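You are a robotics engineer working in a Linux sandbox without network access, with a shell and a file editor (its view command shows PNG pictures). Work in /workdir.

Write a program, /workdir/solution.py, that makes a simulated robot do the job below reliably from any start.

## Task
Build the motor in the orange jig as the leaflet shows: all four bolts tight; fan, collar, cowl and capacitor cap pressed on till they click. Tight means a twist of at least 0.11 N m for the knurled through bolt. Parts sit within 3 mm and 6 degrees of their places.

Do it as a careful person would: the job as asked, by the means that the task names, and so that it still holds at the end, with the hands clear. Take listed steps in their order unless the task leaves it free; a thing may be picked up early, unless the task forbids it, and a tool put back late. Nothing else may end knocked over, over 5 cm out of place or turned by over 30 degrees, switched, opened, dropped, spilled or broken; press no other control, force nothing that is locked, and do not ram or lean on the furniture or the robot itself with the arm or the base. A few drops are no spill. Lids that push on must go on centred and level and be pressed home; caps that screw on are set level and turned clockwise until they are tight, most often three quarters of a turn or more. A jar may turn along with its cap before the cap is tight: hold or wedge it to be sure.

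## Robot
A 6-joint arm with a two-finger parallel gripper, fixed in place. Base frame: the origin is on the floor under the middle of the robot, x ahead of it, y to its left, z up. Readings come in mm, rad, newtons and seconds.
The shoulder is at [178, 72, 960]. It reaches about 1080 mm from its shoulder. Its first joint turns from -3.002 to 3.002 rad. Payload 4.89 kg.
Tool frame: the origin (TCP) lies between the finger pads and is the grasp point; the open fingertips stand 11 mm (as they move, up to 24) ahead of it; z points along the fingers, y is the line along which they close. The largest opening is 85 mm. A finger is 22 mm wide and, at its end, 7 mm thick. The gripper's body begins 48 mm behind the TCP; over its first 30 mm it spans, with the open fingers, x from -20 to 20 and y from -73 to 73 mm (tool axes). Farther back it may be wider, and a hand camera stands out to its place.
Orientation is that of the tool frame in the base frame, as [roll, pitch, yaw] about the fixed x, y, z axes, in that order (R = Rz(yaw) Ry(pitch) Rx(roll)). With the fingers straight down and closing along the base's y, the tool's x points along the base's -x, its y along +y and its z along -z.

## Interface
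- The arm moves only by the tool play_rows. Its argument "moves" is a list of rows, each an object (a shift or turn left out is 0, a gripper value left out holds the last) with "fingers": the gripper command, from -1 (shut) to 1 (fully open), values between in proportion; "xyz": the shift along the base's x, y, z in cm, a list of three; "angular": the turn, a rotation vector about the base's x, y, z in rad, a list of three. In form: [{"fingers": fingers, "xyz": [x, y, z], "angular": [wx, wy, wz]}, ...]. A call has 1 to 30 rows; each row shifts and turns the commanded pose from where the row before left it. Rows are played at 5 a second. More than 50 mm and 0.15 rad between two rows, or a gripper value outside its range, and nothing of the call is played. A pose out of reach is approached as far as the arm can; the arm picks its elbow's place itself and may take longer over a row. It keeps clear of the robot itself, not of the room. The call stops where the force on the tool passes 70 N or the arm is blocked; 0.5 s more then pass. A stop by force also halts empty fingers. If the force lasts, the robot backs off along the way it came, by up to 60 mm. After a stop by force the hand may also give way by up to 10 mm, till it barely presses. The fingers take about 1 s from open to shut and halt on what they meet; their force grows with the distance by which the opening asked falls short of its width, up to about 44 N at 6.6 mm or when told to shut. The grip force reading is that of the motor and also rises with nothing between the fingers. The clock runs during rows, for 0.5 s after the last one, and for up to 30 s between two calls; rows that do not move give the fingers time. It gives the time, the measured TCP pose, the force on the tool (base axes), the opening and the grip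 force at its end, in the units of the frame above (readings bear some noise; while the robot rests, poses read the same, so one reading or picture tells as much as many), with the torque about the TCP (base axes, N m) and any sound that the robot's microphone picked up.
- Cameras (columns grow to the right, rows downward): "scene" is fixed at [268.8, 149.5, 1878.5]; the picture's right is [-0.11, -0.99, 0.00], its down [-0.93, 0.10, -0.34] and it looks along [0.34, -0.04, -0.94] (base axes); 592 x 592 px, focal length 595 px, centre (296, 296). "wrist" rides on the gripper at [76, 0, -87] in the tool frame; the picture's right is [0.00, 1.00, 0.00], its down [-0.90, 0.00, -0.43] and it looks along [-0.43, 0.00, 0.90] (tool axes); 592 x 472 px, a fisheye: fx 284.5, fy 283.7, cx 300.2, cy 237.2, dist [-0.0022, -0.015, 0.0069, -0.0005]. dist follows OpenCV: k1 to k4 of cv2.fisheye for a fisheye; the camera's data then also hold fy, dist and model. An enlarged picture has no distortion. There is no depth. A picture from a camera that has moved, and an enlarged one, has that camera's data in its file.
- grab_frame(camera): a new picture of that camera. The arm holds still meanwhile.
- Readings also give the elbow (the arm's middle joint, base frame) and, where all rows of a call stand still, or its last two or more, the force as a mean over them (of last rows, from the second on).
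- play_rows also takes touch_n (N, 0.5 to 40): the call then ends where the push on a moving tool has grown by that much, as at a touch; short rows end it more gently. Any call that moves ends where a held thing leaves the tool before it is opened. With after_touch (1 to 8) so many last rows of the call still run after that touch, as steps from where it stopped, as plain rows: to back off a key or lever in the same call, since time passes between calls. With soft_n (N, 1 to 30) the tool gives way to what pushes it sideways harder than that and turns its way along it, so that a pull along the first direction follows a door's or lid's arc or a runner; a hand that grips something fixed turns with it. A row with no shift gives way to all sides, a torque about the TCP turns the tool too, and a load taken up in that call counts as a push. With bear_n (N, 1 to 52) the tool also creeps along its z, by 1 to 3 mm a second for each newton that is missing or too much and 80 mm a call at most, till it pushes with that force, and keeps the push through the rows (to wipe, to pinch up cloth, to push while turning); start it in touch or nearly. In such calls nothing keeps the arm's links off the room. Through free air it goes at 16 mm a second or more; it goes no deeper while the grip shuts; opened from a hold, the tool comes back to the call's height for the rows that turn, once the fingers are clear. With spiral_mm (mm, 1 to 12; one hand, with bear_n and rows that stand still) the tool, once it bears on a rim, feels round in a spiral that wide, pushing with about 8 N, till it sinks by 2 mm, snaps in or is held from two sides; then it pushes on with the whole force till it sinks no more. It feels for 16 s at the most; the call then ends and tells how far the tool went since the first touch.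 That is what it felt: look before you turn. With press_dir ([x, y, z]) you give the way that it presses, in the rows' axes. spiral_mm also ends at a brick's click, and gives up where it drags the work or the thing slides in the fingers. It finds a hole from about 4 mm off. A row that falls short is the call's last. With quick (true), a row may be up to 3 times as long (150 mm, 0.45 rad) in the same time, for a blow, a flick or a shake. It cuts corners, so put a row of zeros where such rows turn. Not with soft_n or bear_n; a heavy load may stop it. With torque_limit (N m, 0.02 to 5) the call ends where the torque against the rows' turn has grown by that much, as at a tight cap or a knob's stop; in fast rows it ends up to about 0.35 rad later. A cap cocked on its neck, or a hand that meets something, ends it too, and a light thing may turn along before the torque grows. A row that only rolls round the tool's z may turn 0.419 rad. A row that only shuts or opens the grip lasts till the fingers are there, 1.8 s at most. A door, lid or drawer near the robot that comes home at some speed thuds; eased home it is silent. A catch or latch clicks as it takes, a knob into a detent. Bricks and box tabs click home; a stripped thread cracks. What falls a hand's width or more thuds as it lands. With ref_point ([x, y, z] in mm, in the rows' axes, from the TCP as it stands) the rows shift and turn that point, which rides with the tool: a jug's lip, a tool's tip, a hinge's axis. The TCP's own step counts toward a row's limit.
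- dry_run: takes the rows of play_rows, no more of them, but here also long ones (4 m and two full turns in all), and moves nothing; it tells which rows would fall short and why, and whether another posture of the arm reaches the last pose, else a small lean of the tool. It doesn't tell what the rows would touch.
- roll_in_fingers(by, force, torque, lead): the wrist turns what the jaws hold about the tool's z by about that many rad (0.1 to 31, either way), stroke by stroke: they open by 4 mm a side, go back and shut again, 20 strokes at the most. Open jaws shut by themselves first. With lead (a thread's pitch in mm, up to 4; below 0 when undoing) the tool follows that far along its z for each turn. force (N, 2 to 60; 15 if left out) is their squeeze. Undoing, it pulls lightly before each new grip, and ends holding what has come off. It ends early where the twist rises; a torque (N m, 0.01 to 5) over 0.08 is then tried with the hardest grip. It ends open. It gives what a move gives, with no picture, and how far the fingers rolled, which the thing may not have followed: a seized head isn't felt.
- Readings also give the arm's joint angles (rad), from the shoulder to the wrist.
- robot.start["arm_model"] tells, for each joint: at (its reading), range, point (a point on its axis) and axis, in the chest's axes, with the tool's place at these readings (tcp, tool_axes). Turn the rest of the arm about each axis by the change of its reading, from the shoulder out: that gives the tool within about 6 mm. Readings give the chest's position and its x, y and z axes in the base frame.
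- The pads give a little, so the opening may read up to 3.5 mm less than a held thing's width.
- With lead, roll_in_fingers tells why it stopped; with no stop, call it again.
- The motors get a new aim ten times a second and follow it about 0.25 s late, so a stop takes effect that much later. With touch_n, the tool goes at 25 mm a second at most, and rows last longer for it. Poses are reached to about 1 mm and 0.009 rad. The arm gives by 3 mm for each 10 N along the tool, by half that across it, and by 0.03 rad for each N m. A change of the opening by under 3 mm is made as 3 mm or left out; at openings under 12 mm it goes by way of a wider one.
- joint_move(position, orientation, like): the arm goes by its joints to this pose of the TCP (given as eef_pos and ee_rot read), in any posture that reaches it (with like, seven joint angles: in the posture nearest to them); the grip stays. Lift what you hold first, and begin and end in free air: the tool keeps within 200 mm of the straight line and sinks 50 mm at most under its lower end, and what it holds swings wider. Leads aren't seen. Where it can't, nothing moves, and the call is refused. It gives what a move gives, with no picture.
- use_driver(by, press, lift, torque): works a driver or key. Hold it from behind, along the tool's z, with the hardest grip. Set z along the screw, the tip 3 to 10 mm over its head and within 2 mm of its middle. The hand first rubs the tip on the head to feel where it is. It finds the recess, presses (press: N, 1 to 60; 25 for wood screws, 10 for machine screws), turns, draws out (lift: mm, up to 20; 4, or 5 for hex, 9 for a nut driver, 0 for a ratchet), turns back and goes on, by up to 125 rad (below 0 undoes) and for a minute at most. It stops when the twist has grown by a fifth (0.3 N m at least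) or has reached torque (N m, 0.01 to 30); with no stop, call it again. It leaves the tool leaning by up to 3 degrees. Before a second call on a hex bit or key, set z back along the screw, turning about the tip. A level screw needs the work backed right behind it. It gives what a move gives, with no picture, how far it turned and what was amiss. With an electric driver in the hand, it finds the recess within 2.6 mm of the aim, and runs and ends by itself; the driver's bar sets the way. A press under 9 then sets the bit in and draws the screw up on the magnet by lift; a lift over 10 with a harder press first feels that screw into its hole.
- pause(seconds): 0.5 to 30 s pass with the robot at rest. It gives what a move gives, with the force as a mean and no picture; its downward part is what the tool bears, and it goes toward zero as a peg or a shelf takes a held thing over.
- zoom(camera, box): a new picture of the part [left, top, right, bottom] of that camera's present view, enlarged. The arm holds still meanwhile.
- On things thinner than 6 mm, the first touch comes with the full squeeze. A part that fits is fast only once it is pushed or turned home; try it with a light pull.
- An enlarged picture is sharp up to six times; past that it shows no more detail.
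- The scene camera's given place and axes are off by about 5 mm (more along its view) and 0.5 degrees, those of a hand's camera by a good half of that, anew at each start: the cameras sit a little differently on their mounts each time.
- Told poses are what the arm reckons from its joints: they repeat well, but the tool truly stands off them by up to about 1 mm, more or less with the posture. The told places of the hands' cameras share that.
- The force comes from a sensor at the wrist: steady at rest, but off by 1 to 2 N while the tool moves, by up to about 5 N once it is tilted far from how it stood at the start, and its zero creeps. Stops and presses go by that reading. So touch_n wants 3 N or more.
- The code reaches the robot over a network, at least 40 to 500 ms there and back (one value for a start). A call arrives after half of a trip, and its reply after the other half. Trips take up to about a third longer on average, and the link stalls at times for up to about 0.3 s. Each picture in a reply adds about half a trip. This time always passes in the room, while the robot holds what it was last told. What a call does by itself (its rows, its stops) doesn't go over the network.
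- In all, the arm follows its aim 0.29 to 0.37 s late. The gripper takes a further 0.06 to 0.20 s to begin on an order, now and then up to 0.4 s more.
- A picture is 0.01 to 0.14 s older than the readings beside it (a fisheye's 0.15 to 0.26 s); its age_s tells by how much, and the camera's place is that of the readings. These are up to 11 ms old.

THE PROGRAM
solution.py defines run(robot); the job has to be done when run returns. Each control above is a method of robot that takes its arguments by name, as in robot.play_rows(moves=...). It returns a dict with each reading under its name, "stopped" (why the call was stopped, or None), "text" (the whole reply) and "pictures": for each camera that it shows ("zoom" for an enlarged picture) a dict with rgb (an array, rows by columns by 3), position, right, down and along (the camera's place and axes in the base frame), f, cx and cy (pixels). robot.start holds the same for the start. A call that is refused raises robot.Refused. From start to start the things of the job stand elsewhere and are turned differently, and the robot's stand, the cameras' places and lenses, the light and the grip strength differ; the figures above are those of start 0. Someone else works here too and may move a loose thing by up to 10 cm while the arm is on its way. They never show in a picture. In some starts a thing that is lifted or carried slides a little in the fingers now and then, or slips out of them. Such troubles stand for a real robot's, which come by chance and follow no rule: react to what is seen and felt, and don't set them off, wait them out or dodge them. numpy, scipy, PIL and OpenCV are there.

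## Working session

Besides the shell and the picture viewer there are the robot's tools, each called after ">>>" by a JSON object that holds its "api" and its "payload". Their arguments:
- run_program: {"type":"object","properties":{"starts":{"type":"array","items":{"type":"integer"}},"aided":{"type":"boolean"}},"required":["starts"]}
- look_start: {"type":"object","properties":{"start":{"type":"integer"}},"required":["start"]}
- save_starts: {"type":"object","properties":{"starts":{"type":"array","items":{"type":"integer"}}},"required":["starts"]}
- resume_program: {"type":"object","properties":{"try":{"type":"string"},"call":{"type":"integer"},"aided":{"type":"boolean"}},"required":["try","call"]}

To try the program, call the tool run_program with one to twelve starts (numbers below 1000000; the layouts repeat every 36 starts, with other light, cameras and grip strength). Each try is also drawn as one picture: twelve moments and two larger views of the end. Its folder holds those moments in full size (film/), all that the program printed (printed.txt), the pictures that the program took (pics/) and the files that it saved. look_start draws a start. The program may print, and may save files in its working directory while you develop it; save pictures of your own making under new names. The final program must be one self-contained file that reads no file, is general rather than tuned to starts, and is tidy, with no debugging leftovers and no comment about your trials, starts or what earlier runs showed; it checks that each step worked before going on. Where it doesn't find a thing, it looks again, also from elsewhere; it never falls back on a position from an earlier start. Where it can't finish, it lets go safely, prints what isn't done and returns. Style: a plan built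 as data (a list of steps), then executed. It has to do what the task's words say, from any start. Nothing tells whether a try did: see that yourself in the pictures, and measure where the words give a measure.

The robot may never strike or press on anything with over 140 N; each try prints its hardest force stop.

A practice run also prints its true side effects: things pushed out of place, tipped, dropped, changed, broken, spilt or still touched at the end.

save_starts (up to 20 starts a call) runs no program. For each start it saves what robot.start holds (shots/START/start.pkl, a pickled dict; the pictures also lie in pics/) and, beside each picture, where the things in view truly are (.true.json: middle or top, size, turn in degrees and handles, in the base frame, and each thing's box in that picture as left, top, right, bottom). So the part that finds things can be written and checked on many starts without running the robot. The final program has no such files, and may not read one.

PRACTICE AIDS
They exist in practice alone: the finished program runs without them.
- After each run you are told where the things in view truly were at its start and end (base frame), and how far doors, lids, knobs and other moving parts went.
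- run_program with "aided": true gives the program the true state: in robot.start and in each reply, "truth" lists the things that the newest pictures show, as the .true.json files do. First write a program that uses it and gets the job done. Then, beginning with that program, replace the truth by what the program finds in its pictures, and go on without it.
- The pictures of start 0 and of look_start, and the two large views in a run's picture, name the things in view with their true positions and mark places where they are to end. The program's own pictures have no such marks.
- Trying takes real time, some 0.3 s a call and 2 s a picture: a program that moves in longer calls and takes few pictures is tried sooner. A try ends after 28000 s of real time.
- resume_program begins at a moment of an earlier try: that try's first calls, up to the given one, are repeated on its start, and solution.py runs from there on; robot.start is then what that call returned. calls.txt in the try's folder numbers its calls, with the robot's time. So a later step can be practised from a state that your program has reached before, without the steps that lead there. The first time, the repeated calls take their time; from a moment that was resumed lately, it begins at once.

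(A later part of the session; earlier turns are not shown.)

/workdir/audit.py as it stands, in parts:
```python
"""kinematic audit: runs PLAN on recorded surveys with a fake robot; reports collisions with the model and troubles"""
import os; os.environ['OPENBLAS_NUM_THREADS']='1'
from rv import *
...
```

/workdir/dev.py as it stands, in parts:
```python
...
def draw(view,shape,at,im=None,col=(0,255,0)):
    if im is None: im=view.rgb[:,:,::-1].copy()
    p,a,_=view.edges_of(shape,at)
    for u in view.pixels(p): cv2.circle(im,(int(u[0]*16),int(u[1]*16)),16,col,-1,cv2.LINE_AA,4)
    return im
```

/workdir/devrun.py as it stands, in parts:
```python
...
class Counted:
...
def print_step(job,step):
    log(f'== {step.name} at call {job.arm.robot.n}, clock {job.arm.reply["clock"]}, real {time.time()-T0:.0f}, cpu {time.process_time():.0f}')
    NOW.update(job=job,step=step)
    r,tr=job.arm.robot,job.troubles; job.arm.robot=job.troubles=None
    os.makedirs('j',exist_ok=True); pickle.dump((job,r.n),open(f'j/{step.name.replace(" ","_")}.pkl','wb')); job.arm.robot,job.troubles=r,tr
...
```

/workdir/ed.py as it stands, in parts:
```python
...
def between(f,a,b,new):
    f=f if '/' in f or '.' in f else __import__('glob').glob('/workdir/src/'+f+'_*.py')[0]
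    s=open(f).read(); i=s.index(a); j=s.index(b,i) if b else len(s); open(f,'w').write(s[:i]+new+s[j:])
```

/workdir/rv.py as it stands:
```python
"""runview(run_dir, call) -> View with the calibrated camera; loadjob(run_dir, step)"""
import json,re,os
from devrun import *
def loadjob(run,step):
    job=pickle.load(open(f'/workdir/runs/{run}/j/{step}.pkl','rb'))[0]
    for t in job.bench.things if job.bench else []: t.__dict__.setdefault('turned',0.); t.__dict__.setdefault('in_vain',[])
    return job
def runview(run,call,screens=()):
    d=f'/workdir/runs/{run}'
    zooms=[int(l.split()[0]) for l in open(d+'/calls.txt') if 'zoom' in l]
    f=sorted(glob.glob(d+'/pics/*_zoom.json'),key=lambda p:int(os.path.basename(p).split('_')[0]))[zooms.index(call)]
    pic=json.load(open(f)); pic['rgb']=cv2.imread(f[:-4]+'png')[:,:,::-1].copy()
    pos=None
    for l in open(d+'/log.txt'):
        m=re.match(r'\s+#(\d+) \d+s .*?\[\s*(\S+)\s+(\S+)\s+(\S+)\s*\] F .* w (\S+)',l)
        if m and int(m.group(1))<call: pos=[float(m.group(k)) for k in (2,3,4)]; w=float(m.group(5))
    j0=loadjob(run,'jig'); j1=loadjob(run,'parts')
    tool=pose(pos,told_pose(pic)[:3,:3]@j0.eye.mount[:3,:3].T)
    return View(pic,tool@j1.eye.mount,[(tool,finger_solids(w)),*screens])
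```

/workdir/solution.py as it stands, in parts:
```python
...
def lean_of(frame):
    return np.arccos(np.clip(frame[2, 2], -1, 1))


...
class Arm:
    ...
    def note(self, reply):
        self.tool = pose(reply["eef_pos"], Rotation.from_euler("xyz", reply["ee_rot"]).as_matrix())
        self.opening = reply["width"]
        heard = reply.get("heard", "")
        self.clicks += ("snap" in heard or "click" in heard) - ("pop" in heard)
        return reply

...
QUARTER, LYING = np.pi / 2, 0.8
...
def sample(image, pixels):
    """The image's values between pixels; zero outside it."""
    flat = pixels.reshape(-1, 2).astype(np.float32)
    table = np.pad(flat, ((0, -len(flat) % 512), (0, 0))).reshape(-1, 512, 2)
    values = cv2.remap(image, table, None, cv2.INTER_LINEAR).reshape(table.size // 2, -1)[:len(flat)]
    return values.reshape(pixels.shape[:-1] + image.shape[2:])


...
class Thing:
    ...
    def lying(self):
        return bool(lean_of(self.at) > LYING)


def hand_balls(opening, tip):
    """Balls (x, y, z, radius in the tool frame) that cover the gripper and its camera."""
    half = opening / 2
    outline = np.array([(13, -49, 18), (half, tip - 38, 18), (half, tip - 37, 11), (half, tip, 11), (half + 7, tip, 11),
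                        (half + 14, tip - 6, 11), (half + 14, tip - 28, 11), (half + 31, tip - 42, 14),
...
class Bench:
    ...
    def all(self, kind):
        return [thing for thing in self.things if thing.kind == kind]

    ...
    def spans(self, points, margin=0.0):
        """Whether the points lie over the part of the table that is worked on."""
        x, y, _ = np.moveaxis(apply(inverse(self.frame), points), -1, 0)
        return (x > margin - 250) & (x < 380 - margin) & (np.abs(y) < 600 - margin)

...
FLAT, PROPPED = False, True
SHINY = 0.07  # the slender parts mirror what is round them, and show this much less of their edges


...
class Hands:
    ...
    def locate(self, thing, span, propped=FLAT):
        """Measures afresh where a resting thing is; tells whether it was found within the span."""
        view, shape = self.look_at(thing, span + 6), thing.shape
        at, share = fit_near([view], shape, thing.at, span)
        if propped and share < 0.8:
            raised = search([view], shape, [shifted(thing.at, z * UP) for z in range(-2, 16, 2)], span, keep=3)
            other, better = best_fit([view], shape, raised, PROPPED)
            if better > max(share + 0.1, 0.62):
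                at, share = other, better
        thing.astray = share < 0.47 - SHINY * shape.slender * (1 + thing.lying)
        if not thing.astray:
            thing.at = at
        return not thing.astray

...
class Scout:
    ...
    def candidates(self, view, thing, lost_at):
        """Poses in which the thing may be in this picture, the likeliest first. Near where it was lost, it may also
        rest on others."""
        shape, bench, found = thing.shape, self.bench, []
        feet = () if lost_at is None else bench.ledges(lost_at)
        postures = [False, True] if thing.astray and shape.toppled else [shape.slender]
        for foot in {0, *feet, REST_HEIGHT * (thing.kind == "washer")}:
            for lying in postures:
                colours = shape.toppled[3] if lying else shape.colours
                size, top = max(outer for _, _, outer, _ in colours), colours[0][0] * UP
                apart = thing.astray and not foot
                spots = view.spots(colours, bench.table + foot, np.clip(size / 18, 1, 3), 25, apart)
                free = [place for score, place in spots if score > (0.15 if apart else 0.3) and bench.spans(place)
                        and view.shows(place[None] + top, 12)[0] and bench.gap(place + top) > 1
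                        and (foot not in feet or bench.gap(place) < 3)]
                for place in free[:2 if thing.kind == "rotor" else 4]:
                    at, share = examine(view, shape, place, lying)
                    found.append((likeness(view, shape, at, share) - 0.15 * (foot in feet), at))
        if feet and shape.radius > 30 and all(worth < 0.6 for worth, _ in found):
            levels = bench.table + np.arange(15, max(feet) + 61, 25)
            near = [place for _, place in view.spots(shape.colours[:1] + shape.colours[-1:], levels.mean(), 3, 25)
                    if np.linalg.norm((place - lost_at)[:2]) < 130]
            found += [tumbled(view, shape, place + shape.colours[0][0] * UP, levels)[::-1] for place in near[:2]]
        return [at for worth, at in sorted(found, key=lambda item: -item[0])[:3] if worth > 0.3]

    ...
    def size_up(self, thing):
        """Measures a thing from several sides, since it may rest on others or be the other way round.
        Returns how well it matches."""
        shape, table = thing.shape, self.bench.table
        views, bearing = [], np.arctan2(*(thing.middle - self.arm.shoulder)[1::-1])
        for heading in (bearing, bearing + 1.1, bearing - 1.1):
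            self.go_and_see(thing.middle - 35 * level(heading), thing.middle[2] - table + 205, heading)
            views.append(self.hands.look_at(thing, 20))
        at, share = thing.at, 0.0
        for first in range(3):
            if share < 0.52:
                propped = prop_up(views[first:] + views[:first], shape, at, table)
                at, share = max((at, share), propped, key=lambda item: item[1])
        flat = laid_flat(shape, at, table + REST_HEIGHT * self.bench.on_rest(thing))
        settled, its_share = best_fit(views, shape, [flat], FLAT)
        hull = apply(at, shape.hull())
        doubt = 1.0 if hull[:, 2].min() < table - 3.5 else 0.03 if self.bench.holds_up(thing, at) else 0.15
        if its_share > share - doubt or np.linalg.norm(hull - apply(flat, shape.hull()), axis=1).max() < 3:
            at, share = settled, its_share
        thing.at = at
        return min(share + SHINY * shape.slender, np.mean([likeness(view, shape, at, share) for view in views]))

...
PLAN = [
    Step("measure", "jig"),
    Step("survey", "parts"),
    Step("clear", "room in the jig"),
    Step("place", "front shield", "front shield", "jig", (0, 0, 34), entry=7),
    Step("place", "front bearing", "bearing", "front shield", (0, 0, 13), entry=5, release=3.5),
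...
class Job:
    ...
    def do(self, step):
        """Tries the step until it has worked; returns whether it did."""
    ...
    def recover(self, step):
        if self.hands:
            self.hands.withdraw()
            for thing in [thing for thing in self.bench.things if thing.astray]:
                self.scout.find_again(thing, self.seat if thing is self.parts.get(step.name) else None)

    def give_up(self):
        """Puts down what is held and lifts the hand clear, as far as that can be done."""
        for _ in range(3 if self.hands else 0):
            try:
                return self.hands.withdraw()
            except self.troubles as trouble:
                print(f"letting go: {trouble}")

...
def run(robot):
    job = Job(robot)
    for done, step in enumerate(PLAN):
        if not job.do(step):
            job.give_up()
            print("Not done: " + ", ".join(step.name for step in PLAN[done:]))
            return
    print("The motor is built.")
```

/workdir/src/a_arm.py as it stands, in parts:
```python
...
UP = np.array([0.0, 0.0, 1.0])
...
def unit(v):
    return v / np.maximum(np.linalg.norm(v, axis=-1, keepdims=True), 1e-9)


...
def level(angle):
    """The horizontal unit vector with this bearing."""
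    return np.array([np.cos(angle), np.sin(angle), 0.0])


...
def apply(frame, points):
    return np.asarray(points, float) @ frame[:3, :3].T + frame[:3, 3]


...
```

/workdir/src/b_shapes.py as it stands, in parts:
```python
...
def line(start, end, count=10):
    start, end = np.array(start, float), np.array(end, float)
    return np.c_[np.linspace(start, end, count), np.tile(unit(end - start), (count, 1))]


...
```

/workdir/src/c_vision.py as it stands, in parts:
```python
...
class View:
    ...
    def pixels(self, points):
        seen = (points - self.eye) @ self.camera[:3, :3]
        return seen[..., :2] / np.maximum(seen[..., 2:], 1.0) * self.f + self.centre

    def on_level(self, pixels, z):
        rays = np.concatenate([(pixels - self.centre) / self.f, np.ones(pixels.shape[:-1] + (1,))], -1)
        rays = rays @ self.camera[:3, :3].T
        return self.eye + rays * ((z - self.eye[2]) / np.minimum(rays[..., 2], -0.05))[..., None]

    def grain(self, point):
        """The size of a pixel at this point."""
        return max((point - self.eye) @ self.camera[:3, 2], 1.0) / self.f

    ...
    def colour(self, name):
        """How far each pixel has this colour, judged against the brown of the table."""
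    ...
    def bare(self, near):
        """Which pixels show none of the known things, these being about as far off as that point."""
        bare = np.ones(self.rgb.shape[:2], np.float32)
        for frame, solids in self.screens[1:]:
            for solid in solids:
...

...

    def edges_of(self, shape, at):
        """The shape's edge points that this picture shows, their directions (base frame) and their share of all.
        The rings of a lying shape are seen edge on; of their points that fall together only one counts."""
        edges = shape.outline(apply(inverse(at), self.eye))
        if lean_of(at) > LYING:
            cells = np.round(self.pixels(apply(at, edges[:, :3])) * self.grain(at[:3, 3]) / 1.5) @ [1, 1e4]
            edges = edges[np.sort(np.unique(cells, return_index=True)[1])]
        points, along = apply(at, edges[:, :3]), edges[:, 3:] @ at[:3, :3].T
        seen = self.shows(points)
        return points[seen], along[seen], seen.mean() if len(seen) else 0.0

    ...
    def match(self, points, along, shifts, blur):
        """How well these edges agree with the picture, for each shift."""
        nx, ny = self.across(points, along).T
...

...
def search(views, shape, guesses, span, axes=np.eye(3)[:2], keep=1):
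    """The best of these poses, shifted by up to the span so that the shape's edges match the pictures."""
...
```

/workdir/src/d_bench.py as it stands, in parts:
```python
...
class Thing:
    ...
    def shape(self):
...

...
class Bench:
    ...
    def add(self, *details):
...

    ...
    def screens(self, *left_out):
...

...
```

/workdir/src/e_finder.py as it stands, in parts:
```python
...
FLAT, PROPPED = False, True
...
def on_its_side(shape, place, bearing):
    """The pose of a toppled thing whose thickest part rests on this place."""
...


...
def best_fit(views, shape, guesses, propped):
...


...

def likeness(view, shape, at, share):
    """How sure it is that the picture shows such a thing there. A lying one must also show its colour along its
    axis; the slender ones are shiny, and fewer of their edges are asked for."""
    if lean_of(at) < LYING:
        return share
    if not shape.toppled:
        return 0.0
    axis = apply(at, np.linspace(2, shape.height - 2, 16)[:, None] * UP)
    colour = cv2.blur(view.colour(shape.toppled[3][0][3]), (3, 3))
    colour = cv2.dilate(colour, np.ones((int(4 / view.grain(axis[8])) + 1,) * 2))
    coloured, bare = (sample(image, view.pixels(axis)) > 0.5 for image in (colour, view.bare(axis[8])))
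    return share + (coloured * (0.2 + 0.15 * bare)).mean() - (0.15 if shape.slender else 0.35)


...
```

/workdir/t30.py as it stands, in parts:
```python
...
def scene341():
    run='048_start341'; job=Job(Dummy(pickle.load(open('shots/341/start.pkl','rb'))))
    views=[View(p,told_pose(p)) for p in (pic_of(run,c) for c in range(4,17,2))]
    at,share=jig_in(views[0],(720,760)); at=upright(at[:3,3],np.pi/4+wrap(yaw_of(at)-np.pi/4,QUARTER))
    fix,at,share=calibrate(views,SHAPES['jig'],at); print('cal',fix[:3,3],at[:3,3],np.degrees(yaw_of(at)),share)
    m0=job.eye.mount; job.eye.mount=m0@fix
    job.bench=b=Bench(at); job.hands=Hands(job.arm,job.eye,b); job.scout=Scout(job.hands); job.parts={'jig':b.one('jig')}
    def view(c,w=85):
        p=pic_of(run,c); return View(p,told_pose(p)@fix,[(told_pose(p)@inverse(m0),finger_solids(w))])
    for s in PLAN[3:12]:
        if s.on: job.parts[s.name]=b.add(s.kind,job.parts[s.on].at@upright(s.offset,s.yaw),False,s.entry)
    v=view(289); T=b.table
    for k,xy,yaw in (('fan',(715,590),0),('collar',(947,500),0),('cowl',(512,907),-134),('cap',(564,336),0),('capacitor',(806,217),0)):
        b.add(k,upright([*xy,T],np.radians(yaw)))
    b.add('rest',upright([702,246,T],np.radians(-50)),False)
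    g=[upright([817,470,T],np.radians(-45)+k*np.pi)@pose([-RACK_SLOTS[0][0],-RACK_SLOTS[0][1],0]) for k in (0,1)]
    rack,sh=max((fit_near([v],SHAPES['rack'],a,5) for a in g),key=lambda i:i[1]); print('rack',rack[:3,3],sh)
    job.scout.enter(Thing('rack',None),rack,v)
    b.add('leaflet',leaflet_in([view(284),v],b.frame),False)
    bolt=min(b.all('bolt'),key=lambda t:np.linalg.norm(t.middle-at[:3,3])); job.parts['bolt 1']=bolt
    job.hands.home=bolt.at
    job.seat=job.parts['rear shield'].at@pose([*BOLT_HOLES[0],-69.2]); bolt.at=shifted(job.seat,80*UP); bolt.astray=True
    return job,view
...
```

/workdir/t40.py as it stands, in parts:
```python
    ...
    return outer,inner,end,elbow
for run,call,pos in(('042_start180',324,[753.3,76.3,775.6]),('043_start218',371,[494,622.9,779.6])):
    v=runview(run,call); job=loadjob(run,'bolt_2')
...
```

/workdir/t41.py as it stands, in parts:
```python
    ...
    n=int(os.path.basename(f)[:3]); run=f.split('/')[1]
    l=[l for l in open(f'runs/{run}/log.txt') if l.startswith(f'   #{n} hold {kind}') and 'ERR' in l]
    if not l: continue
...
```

View /tmp/m2.png

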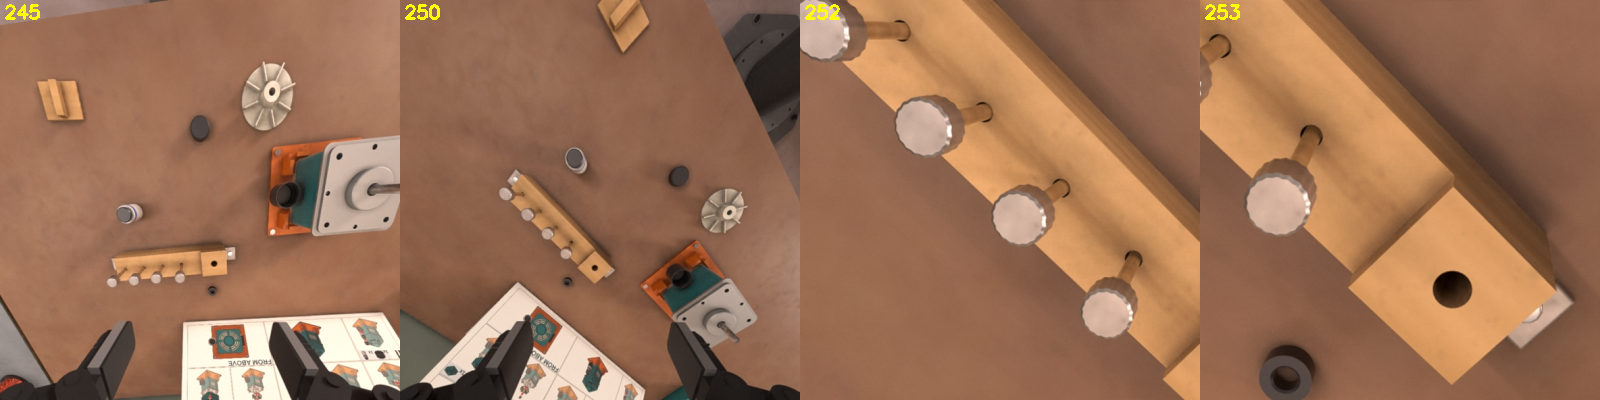

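```bash
cd /workdir && cat ed.py | head -12; cp -r src old/src_046 && python3 - <<'E'
import re
def sub(path,a,b):
    s=open(path).read(); assert s.count(a)==1,(path,a,s.count(a)); open(path,'w').write(s.replace(a,b))
sub('src/c_vision.py','''    def edges_of(self, shape, at):''','''    def streaks(self, name, z, length):
        """The thin, straight streaks of this colour and length beside the known things, the longest first: their
        two ends at this level."""
        image, middle = self.colour(name), self.on_level(np.array(self.rgb.shape[1::-1]) / 2, z)
        least = int(length / self.grain(middle))
        thin = (image * self.bare(middle) > 0.5) & (cv2.blur(image, (least // 2,) * 2) < 0.4)
        found = cv2.HoughLinesP(thin.astype(np.uint8), 1, 0.01, 2 * least // 3, None, least, least / 6)
        ends = [] if found is None else self.on_level(found.reshape(-1, 2, 2), z)
        return sorted(ends, key=lambda pair: -np.linalg.norm(pair[1] - pair[0]))

    def edges_of(self, shape, at):''')
sub('src/e_finder.py','''def likeness(view, shape, at, share):''','''def along_streak(view, shape, ends):
    """The pose of a slender thing whose shank lies along this streak, and how well it explains the picture."""
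    spare = max(shape.height - np.linalg.norm(ends[1] - ends[0]), 1)
    guesses = [on_its_side(shape, start + (shape.toppled[0] - unseen) * level(bearing), bearing)
               for start, end in (ends, ends[::-1]) for unseen in np.arange(0, spare, 4)
               for bearing in np.arctan2(*(end - start)[1::-1]) + np.array([-0.04, 0, 0.04])]
    return best_fit([view], shape, search([view], shape, guesses, 4, keep=4), FLAT)


def likeness(view, shape, at, share):''')
E
cat > t31.py <<'E'
from t30 import *
job,view=scene341(); b=job.bench; bolt=job.parts['bolt 1']; b.things.remove(bolt); sh=bolt.shape
ims=[]
for c in (284,289,294,299,304,306,308,311,315,319,323,325):
    v=view(c); v.screens=v.screens[:1]+b.screens(); t=time.time()
    st=v.streaks('grey',b.table,32); im=v.rgb[:,:,::-1].copy(); out=[]
    for e in st: cv2.line(im,*[tuple(int(x) for x in v.pixels(p)) for p in e],(255,0,0),1)
    for e in st[:3]:
        at,s=along_streak(v,sh,e); out.append((apply(at,[0,0,46.5]).round(0).tolist(),round(np.degrees(np.arctan2(at[1,2],at[0,2]))),round(s,2),round(float(likeness(v,sh,at,s)),2))); draw(v,sh,at,im)
    print(c,len(st),'%.1fs'%(time.time()-t),out); ims.append(cv2.resize(im,(440,440)))
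cv2.imwrite('/tmp/m3.png',np.vstack([np.hstack(ims[i:i+4]) for i in range(0,8,4)]))
E
python3 t31.py
```

```text
def sub(f,a,b,c=1):
    f=f if '/' in f or '.' in f else __import__('glob').glob('/workdir/src/'+f+'_*.py')[0]
    s=open(f).read(); assert s.count(a)>=1,(f,a); open(f,'w').write(s.replace(a,b,c))
def between(f,a,b,new):
    f=f if '/' in f or '.' in f else __import__('glob').glob('/workdir/src/'+f+'_*.py')[0]
    s=open(f).read(); i=s.index(a); j=s.index(b,i) if b else len(s); open(f,'w').write(s[:i]+new+s[j:])
cal [ 1.27 -0.89  1.87] [599.87 558.9  740.41] 45.075773953610515 0.9380053908355795
rack [777.98 508.53 740.44] 0.9788732394366197
284 6 1.0s [([705.0, 540.0, 746.0], 117, np.float64(0.81), 0.95), ([336.0, 512.0, 746.0], 133, np.float64(0.38), 0.47), ([705.0, 540.0, 746.0], 117, np.float64(0.83), 0.96)]
289 10 0.6s [([356.0, 492.0, 746.0], 133, np.float64(0.31), 0.51), ([352.0, 497.0, 746.0], 133, np.float64(0.34), 0.54), ([705.0, 540.0, 746.0], 118, np.float64(0.78), 0.91)]
294 4 1.3s [([705.0, 540.0, 746.0], 117, np.float64(0.85), 0.96), ([705.0, 540.0, 746.0], 117, np.float64(0.84), 0.95), ([705.0, 540.0, 746.0], 117, np.float64(0.85), 0.96)]
299 3 1.1s [([706.0, 540.0, 746.0], 118, np.float64(0.7), 0.85), ([706.0, 540.0, 746.0], 118, np.float64(0.69), 0.85), ([706.0, 540.0, 746.0], 118, np.float64(0.73), 0.88)]
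304 0 0.0s []
306 3 0.3s [([123.0, 929.0, 746.0], 43, np.float64(0.62), 0.47), ([370.0, 1177.0, 746.0], 43, np.float64(0.64), 0.49), ([123.0, 929.0, 746.0], 43, np.float64(0.65), 0.5)]
308 6 0.3s [([52.0, 866.0, 746.0], 43, np.float64(0.6), 0.8), ([212.0, 1026.0, 746.0], -133, np.float64(0.64), 0.84), ([405.0, 1223.0, 746.0], 38, np.float64(0.47), 0.59)]
311 4 0.6s [([267.0, 1074.0, 746.0], 46, np.float64(0.49), 0.67), ([267.0, 1073.0, 746.0], 44, np.float64(0.45), 0.63), ([562.0, 284.0, 746.0], -45, np.float64(0.38), 0.51)]
315 2 0.7s [([705.0, 540.0, 746.0], 117, np.float64(0.79), 0.89), ([584.0, 262.0, 746.0], -44, np.float64(0.33), 0.29)]
319 2 0.7s [([705.0, 539.0, 746.0], 118, np.float64(0.85), 0.95), ([704.0, 540.0, 746.0], 118, np.float64(0.82), 0.92)]
323 0 0.0s []
325 3 0.9s [([705.0, 540.0, 746.0], 118, np.float64(0.81), 0.94), ([705.0, 540.0, 746.0], 118, np.float64(0.83), 0.96), ([705.0, 540.0, 746.0], 118, np.float64(0.82), 0.95)]
```

View /tmp/m3.png

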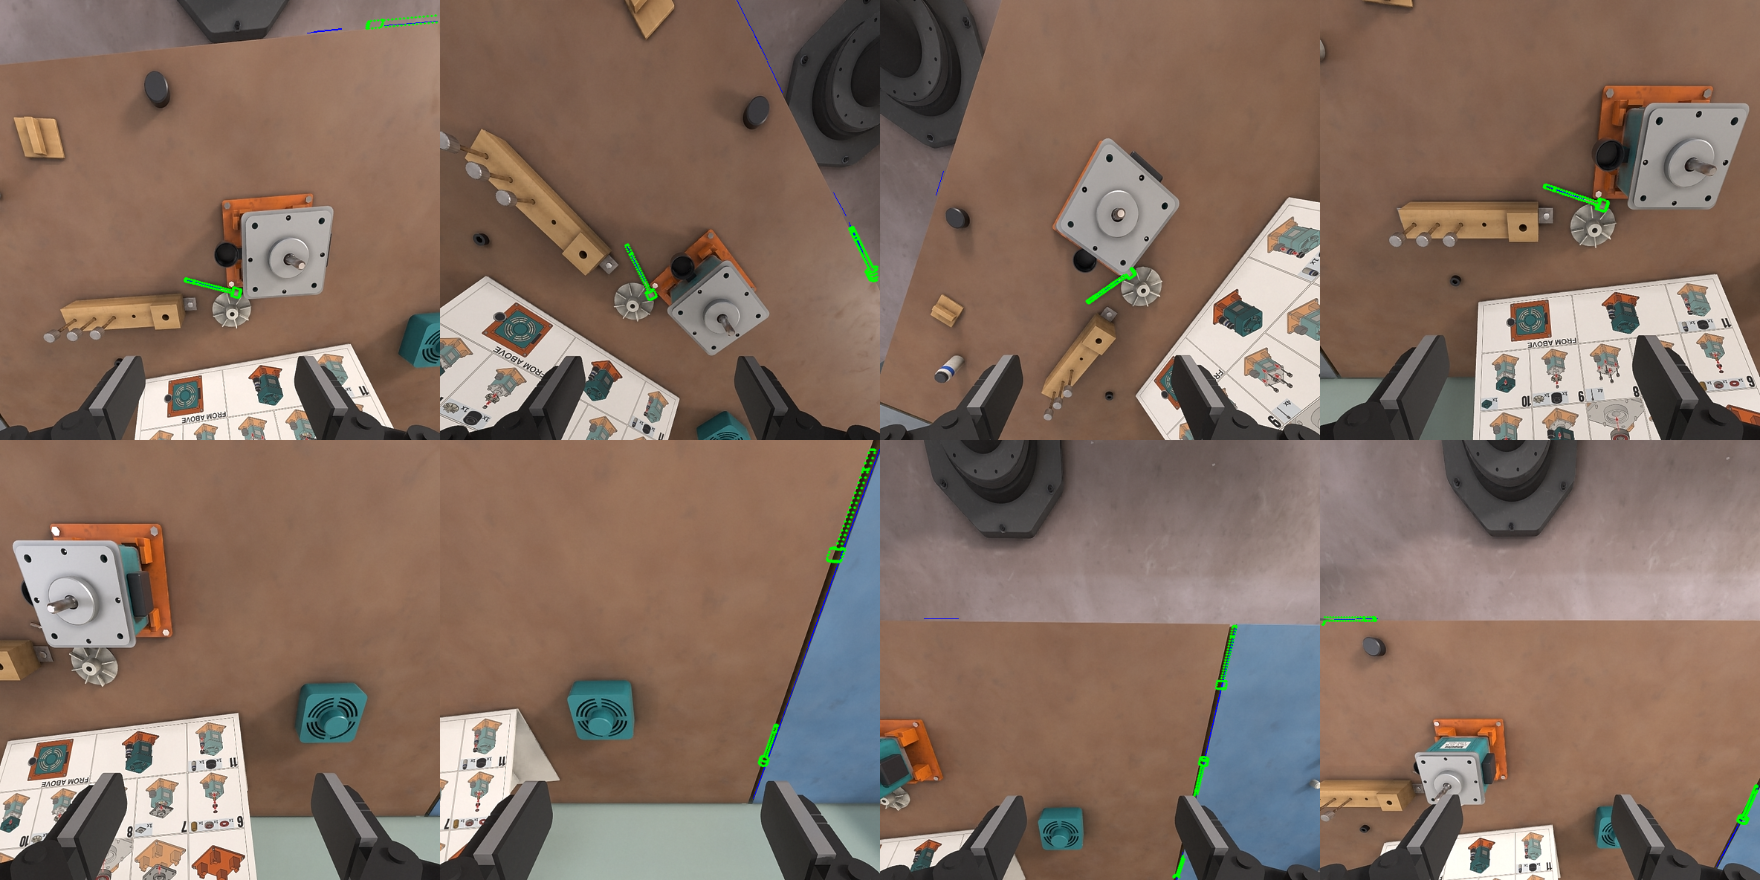

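```bash
cd /workdir && python3 - <<'E'
from ed import *
between('c','    def streaks(self','    def edges_of(self','''    def streaks(self, name, z, length):
        """The thin, straight streaks of this colour and length beside the known things, with the same ground on
        both sides, the longest first: their two ends at this level."""
        image, middle = self.colour(name), self.on_level(np.array(self.rgb.shape[1::-1]) / 2, z)
        least = int(length / self.grain(middle))
        thin = (image * self.bare(middle) > 0.5) & (cv2.blur(image, (least // 2,) * 2) < 0.4)
        lines, found = cv2.HoughLinesP(thin.astype(np.uint8), 1, 0.01, 2 * least // 3, None, least, least / 6), []
        for start, end in [] if lines is None else self.on_level(lines.reshape(-1, 2, 2), z):
            points, aside = np.linspace(start, end, 15), length / 4 * unit(np.cross(UP, end - start))
            left, right = (np.median(sample(self.smooth, self.pixels(points + side * aside)), 0) for side in (1, -1))
            if np.linalg.norm(unit(left) - unit(right)) < 0.025:
                found.append(np.array([start, end]))
        return sorted(found, key=lambda ends: -np.linalg.norm(ends[1] - ends[0]))

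''')
sub('h','''        if feet and shape.radius > 30 and''','''        if thing.astray and shape.slender:
            for ends in [ends for ends in view.streaks("grey", bench.table, 32) if bench.spans(ends).all()][:2]:
                at, share = along_streak(view, shape, ends)
                found.append((likeness(view, shape, at, share), at))
        if feet and shape.radius > 30 and''')
E
python3 t31.py | cut -c1-200; sed -n '/^class Arm/,/def joints_for/p' src/a_arm.py | head -60; grep -l resume -r --include=*.py . | head; grep -rl "pickle.load" runs/*/solution.py | tail -2
```

```text
cal [ 1.27 -0.89  1.87] [599.87 558.9  740.41] 45.075773953610515 0.9380053908355795
rack [777.98 508.53 740.44] 0.9788732394366197
284 3 1.2s [([705.0, 540.0, 746.0], 117, np.float64(0.81), 0.95), ([705.0, 540.0, 746.0], 117, np.float64(0.83), 0.96), ([705.0, 540.0, 746.0], 118, np.float64(0.8), 0.93)]
289 2 0.8s [([705.0, 540.0, 746.0], 118, np.float64(0.78), 0.91), ([705.0, 540.0, 746.0], 118, np.float64(0.8), 0.93)]
294 3 1.4s [([705.0, 540.0, 746.0], 117, np.float64(0.85), 0.96), ([705.0, 540.0, 746.0], 117, np.float64(0.84), 0.95), ([705.0, 540.0, 746.0], 117, np.float64(0.85), 0.96)]
299 3 1.1s [([706.0, 540.0, 746.0], 118, np.float64(0.7), 0.85), ([706.0, 540.0, 746.0], 118, np.float64(0.69), 0.85), ([706.0, 540.0, 746.0], 118, np.float64(0.73), 0.88)]
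304 0 0.0s []
306 0 0.0s []
308 0 0.0s []
311 0 0.0s []
315 1 0.4s [([705.0, 540.0, 746.0], 117, np.float64(0.79), 0.89)]
319 2 0.7s [([705.0, 539.0, 746.0], 118, np.float64(0.85), 0.95), ([704.0, 540.0, 746.0], 118, np.float64(0.82), 0.92)]
323 0 0.0s []
325 3 0.9s [([705.0, 540.0, 746.0], 118, np.float64(0.81), 0.94), ([705.0, 540.0, 746.0], 118, np.float64(0.83), 0.96), ([705.0, 540.0, 746.0], 118, np.float64(0.82), 0.95)]
class Arm:
    """The robot's controls, with the newest readings."""

    def __init__(self, robot):
        self.robot = robot
        self.shoulder = np.array(robot.start["arm_model"]["point"][0]) + robot.start["chest position"]
        self.clicks, self.loaded = 0, False
        self.note(robot.start)

    def note(self, reply):
        self.reply = reply  # dev
        self.tool = pose(reply["eef_pos"], Rotation.from_euler("xyz", reply["ee_rot"]).as_matrix())
        self.force = np.array(reply["wrist_force"], float)  # dev
        self.opening = reply["width"]
        heard = reply.get("heard", "")
        self.clicks += ("snap" in heard or "click" in heard) - ("pop" in heard)
        return reply

    @property
    def place(self):
        return self.tool[:3, 3]

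    def play(self, rows, **options):
        """Plays the rows; returns why they were stopped, or None."""
        for first in range(0, len(rows), 30):
            reply = self.note(self.robot.play_rows(moves=rows[first:first + 30], **options))
            if self.loaded and "left the tool" in (reply["stopped"] or ""):
                raise Dropped("a part slipped out of the fingers")
            if reply["stopped"]:
                return reply["stopped"]
        return None

    def rest(self, seconds=0.5):
        self.note(self.robot.pause(seconds=seconds))

    def set_opening(self, opening):
        self.play([{"fingers": finger_command(opening)}])

    def wrist(self, tool):
        """The two wrist joints' centres and the axis of the arm's plane for a tool pose."""
        outer = tool[:3, 3] - WRIST_BACK * tool[:3, 2]
        x, y, _ = outer - self.shoulder
        bearing = np.arctan2(y, x) - np.arcsin(min(WRIST_ASIDE / np.hypot(x, y), 1))
        aside = level(bearing + np.pi / 2)
        return outer, outer - WRIST_LINK * unit(np.cross(tool[:3, 2], aside)), aside

    def links(self, tool):
        """Balls (x, y, z, radius) that cover the wrist and the forearm for a tool pose."""
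        outer, inner, aside = self.wrist(tool)
        end = inner - WRIST_ASIDE * aside
        stretch, inward = np.linalg.norm(self.shoulder - end), unit(self.shoulder - end)
        cosine = np.clip((FOREARM ** 2 + stretch ** 2 - UPPER_ARM ** 2) / (2 * FOREARM * stretch), -1, 1)
        to_elbow = cosine * inward + np.sqrt(1 - cosine ** 2) * np.cross(aside, inward)
        centres = np.vstack([np.linspace(outer, inner, 4), np.linspace(inner, end - 15 * aside, 5)[1:],
                             end + np.arange(35, 200, 35)[:, None] * to_elbow])
        return np.c_[centres, np.full(len(centres), LINK_RADIUS)]

    def roll(self, tool):
        """The last joint's angle for a tool pose."""
        outer, inner, _ = self.wrist(tool)
```

```bash
cd /workdir && cat > t32.py <<'E'
from t30 import *
for run in ('038_start74','038_start84','039_start111','042_start180','042_start182','042_start185','043_start218','044_start254','044_start262'):
    L=open(f'runs/{run}/log.txt').read().split('\n')
    for i,l in enumerate(L):
        m=re.match(r'!! (bolt \d): a part slipped',l)
        if not m: continue
        nxt=[x for x in L[i+1:i+400]]
        end=next((k for k,x in enumerate(nxt) if re.search(r'grasp bolt|aside|^==',x)),len(nxt))
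        sc=[x for x in nxt[:end] if re.search('(scan|size) bolt',x)]
        if not sc: continue
        call=int(re.search(r'#(\d+)',sc[0]).group(1))-1
        job=loadjob(run,m.group(1).replace(' ','_')); b=job.bench
        bolt=min([t for t in b.all('bolt') if t.loose],key=lambda t:np.linalg.norm(t.middle-b.frame[:3,3])); b.things.remove(bolt); bolt.astray=True
        try: v=runview(run,call,b.screens())
        except ValueError: print(run,call,'no view'); continue
        out=[]
        for e in [e for e in v.streaks('grey',b.table,32) if b.spans(e).all()][:2]:
            at,s=along_streak(v,bolt.shape,e); out.append(((at[:3,3]-b.table*UP).round(0).tolist(),round(float(likeness(v,bolt.shape,at,s)),2)))
        print(run,m.group(1),call,out,'| log',len(sc),sc[-1][sc[-1].index('share'):][:75])
E
python3 t32.py
```

```text
038_start74 bolt 2 267 [([571.0, 594.0, 2.0], 0.91), ([571.0, 594.0, 2.0], 0.92)] | log 4 share 0.42 at [571.  593.8   2.4] ERR [-0.5 -0.3  0.4] tilt 86
038_start84 bolt 2 309 [] | log 6 share 0.53 at [580.1 548.2   2.4] ERR [-0.8 -0.3  0.5] tilt 86
039_start111 bolt 4 287 [([721.0, 329.0, 2.0], 0.97), ([722.0, 329.0, 2.0], 0.99)] | log 12 share 0.48 at [721.5 329.7  -3.4] ERR [-0.8  1.2 -4.1] tilt 86
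042_start180 bolt 1 242 [([708.0, 17.0, 2.0], 0.82), ([709.0, 17.0, 2.0], 0.89)] | log 12 share 0.49 at [709.5  14.8   2.4] ERR [ 0.4 -0.7  0.5] tilt 86
042_start180 bolt 2 311 [([766.0, -20.0, 2.0], 0.82), ([766.0, -20.0, 2.0], 0.85)] | log 6 share 0.51 at [766.2 -20.4   2.4] ERR [-0.6 -0.6  0.5] tilt 86
042_start180 bolt 3 390 [] | log 15 share 0.58 at [592.1  -1.    8.3] ERR [-0.1  0.3 -0.1] tilt 91
042_start182 bolt 1 246 [([627.0, 407.0, 2.0], 0.84), ([627.0, 407.0, 2.0], 0.82)] | log 12 share 0.41 at [626.9 406.9   2.4] ERR [ 0.2  1.4 -0.2] tilt 86
042_start182 bolt 2 588 [] | log 4 share 0.46 at [471.7 582.4   2.4] ERR [-0.6 -1.  -0.2] tilt 86
042_start182 bolt 3 722 [([545.0, 398.0, 2.0], 0.86), ([545.0, 396.0, 2.0], 0.83)] | log 12 share 0.42 at [544.5 395.4   2.4] ERR [ 0.1 -0.8 -0.2] tilt 86
042_start182 bolt 4 820 [([525.0, 382.0, 2.0], 0.88), ([525.0, 382.0, 2.0], 0.86)] | log 6 share 0.46 at [524.6 380.3   6.2] ERR [-1.  -1.5  0.5] tilt 86
042_start185 bolt 1 221 [([650.0, 457.0, 2.0], 0.79), ([651.0, 455.0, 2.0], 0.87)] | log 6 share 0.49 at [650.8 454.4   2.4] ERR [1.4 0.3 1.7] tilt 86
042_start185 bolt 2 277 [([740.0, 545.0, 2.0], 0.86), ([740.0, 546.0, 2.0], 0.87)] | log 4 share 0.49 at [740.4 545.2   2.4] ERR [0.7 0.5 1.7] tilt 86
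042_start185 bolt 2 299 [([662.0, 588.0, 2.0], 0.9), ([662.0, 588.0, 2.0], 0.91)] | log 6 share 0.43 at [662.5 587.3   2.4] ERR [1.3 0.  1.7] tilt 86
042_start185 bolt 3 386 [([735.0, 448.0, 2.0], 0.81), ([735.0, 448.0, 2.0], 0.79)] | log 6 share 0.52 at [735.  446.4   2.4] ERR [0.6 0.3 1.7] tilt 86
042_start185 bolt 4 425 [([654.0, 420.0, 2.0], 0.85), ([654.0, 420.0, 2.0], 0.85)] | log 6 share 0.48 at [653.8 419.4   2.4] ERR [1.4 0.5 1.7] tilt 86
043_start218 bolt 1 271 [([611.0, 415.0, 2.0], 0.89), ([611.0, 416.0, 2.0], 0.91)] | log 6 share 0.41 at [610.7 412.3   2.4] ERR [-0.5 -2.   0.4] tilt 86
043_start218 bolt 2 358 [([577.0, 571.0, 2.0], 1.01), ([577.0, 571.0, 2.0], 0.99)] | log 6 share 0.54 at [576.2 569.9   2.4] ERR [ 0.2 -0.3  0.4] tilt 86
043_start218 bolt 3 456 [([551.0, 397.0, 2.0], 0.85), ([551.0, 396.0, 2.0], 0.83)] | log 6 share 0.49 at [550.3 397.9   2.4] ERR [-0.1  0.9  0.4] tilt 86
043_start218 bolt 4 495 [([506.0, 380.0, 2.0], 0.89), ([505.0, 380.0, 2.0], 0.82)] | log 6 share 0.54 at [505.5 380.    2.4] ERR [0.1 0.1 0.4] tilt 86
044_start254 bolt 1 243 [([622.0, 402.0, 2.0], 0.82), ([622.0, 402.0, 2.0], 0.81)] | log 6 share 0.41 at [620.9 400.3   2.4] ERR [-0.6  0.   0.4] tilt 86
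044_start254 bolt 2 293 [([597.0, 557.0, 2.0], 0.92), ([597.0, 557.0, 2.0], 0.94)] | log 6 share 0.44 at [596.7 557.    2.4] ERR [-0.5  0.4  0.4] tilt 86
044_start254 bolt 3 334 [([558.0, 397.0, 2.0], 0.86), ([558.0, 397.0, 2.0], 0.88)] | log 6 share 0.45 at [557.2 394.8   2.4] ERR [-0.4 -0.7  0.4] tilt 86
044_start254 bolt 4 460 [([530.0, 382.0, 2.0], 0.83), ([530.0, 382.0, 2.0], 0.94)] | log 6 share 0.48 at [530.  382.    2.4] ERR [0.1 0.6 0.4] tilt 86
044_start262 bolt 1 385 [([575.0, 394.0, 2.0], 0.9), ([575.0, 394.0, 2.0], 0.89)] | log 9 share 0.43 at [576.  394.4   2.4] ERR [-0.2 -0.4  0. ] tilt 86
044_start262 bolt 2 428 [([580.0, 569.0, 2.0], 1.0), ([580.0, 569.0, 2.0], 1.01)] | log 6 share 0.56 at [579.6 570.4  -4.4] ERR [ 0.   0.8 -3.7] tilt 86
```

```bash
cd /workdir && python3 - <<'E'
import glob,re,numpy as np
for kind in ('bolt','rotor'):
  for what in ('size','locate'):
    T,F=[],[]
    for f in sorted(glob.glob('runs/0[34]*/log.txt')):
        if int(f[5:8])<38: continue
        seen=set()
        for l in open(f):
            m=re.search(r'#(\d+) %s %s:.*share (\S+) at \[(.*?)\] ERR \[(.*?)\] tilt (\d+)'%(what,kind),l)
            if not m or m.group(1) in seen: continue
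            seen.add(m.group(1)); e=np.linalg.norm([float(x) for x in m.group(4).split()]); z=float(m.group(3).split()[2])
            if e<8 and int(m.group(5))>45: T.append(float(m.group(2)))
            elif e>=8 and what=='size': F.append((float(m.group(2)),round(e),z,f[5:17]))
    print(kind,what,'true lying',len(T),np.percentile(T,[0,10,50,90]).round(2) if T else '', 'false',sorted(F)[::-1][:10])
E
```

```text
bolt size true lying 52 [0.3  0.38 0.45 0.53] false [(0.2, 325, -4.3, '043_start226'), (0.16, 184, 1.1, '042_start180'), (0.11, 349, 2.4, '043_start226'), (0.07, 550, 2.4, '043_start226'), (0.07, 416, 2.4, '043_start226'), (0.07, 345, 2.4, '043_start226'), (0.06, 447, 2.4, '043_start226'), (0.04, 594, 2.4, '043_start226'), (0.03, 381, 2.4, '043_start226'), (0.0, 414, 2.4, '043_start226')]
bolt locate true lying 108 [0.32 0.41 0.53 0.66] false []
rotor size true lying 72 [0.44 0.52 0.65 0.73] false []
rotor locate true lying 149 [0.36 0.56 0.66 0.76] false []
```

```bash
cd /workdir && python3 - <<'E'
from ed import *
sub('e','SHINY = 0.07  # the slender parts mirror what is round them, and show this much less of their edges\n','')
sub('d','''        return bool(lean_of(self.at) > LYING)
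''','''        return bool(lean_of(self.at) > LYING)

    @property
    def shine(self):
        """The share of its edges that it may fail to show: the slender parts mirror what is round them."""
        return 0.07 * self.shape.slender * (1 + self.lying)
''')
sub('g','share < 0.47 - SHINY * shape.slender * (1 + thing.lying)','share < 0.47 - thing.shine')
sub('h','min(share + SHINY * shape.slender,','min(share + thing.shine,')
sub('t30.py',"open('shots/341","open('/workdir/shots/341")
E
grep -n SHINY src/*.py
cat > res341.py <<'E'
import os,sys; os.environ['OPENBLAS_NUM_THREADS']='1'; sys.path.insert(0,'/workdir')
from t30 import *
import devrun
def run(robot):
    job,_=scene341()
    job.arm.robot=Counted(robot,280); job.arm.note(robot.start); job.troubles=(robot.Refused,)+job.troubles
    k=[s.name for s in PLAN].index('bolt 1')
    job.recover(PLAN[k])
    for step in PLAN[k:]:
        print_step(job,step)
        if not job.do(step): job.give_up(); print('Not done',step.name); return
    print('built')
E
cp res341.py solution.py
```

```text
(no output)
```

>>> {"api": "resume_program", "payload": {"try": "048_start341", "call": 280, "aided": true}}

```text
start 341: the program ran to its end; ended at 1277 s after 171 calls; force stops 0; side effects: none; picture: runs/050_start341/film.png
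truly, at the start (base frame, mm): front end shield middle [614.0, 425.0, 749.0], turned 25.0 degrees; ball bearing middle [438.0, 622.0, 744.0], turned -26.0 degrees; teal motor stator middle [558.0, 696.0, 777.0], turned 73.0 degrees; motor rotor middle [670.0, 323.0, 760.0], turned 135.0 degrees; brass spacer sleeve middle [756.0, 390.0, 749.0], turned -152.0 degrees; ball bearing middle [762.0, 152.0, 744.0], turned 13.0 degrees; red fibre washer middle [702.0, 246.0, 755.0], turned -50.0 degrees; rear end shield middle [332.0, 694.0, 750.0], turned 54.0 degrees; white run capacitor middle [806.0, 217.0, 767.0], turned 135.0 degrees; knurled through bolt middle [817.0, 470.0, 790.0], turned -45.0 degrees; knurled through bolt middle [840.0, 447.0, 790.0], turned -45.0 degrees; knurled through bolt middle [863.0, 425.0, 790.0], turned -45.0 degrees; knurled through bolt middle [885.0, 402.0, 790.0], turned -45.0 degrees; white cooling fan middle [715.0, 590.0, 751.0], turned 10.0 degrees; black fan collar middle [947.0, 500.0, 744.0], turned 98.0 degrees; teal fan cowl middle [512.0, 907.0, 769.0], turned -134.0 degrees
truly, at the end (base frame, mm): front end shield middle [601.0, 559.0, 783.0], turned 45.0 degrees; teal motor stator middle [608.0, 551.0, 819.0], turned -45.0 degrees; motor rotor middle [600.0, 559.0, 826.0], turned 147.0 degrees; rear end shield middle [600.0, 559.0, 860.0], turned 45.0 degrees; white run capacitor middle [806.0, 217.0, 767.0], turned 135.0 degrees; knurled through bolt middle [647.0, 559.0, 824.0], turned 134.0 degrees; knurled through bolt middle [601.0, 606.0, 824.0], turned 10.0 degrees; knurled through bolt middle [554.0, 559.0, 824.0], turned -9.0 degrees; knurled through bolt middle [600.0, 512.0, 824.0], turned -48.0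 degrees; white cooling fan middle [600.0, 559.0, 884.0], turned -42.0 degrees; black fan collar middle [1032.0, 505.0, 744.0], turned 94.0 degrees; teal fan cowl middle [512.0, 907.0, 769.0], turned -134.0 degrees; black capacitor cap middle [564.0, 336.0, 747.0], turned 164.0 degrees; washer rest middle [702.0, 246.0, 747.0], turned -50.0 degrees; motor leaflet middle [847.0, 760.0, 873.0], turned -37.0 degrees
cal [ 1.27 -0.89  1.87] [599.87 558.9  740.41] 45.075773953610515 0.9380053908355795
rack [777.98 508.53 740.44] 0.9788732394366197
collar: the collar is not where it was
collar: there is no room to take the collar
collar: there is no room to take the collar
collar: there is no room to take the collar
collar: there is no room to take the collar
collar: there is no room to take the collar
collar: there is no room to take the collar
Not done collar
```

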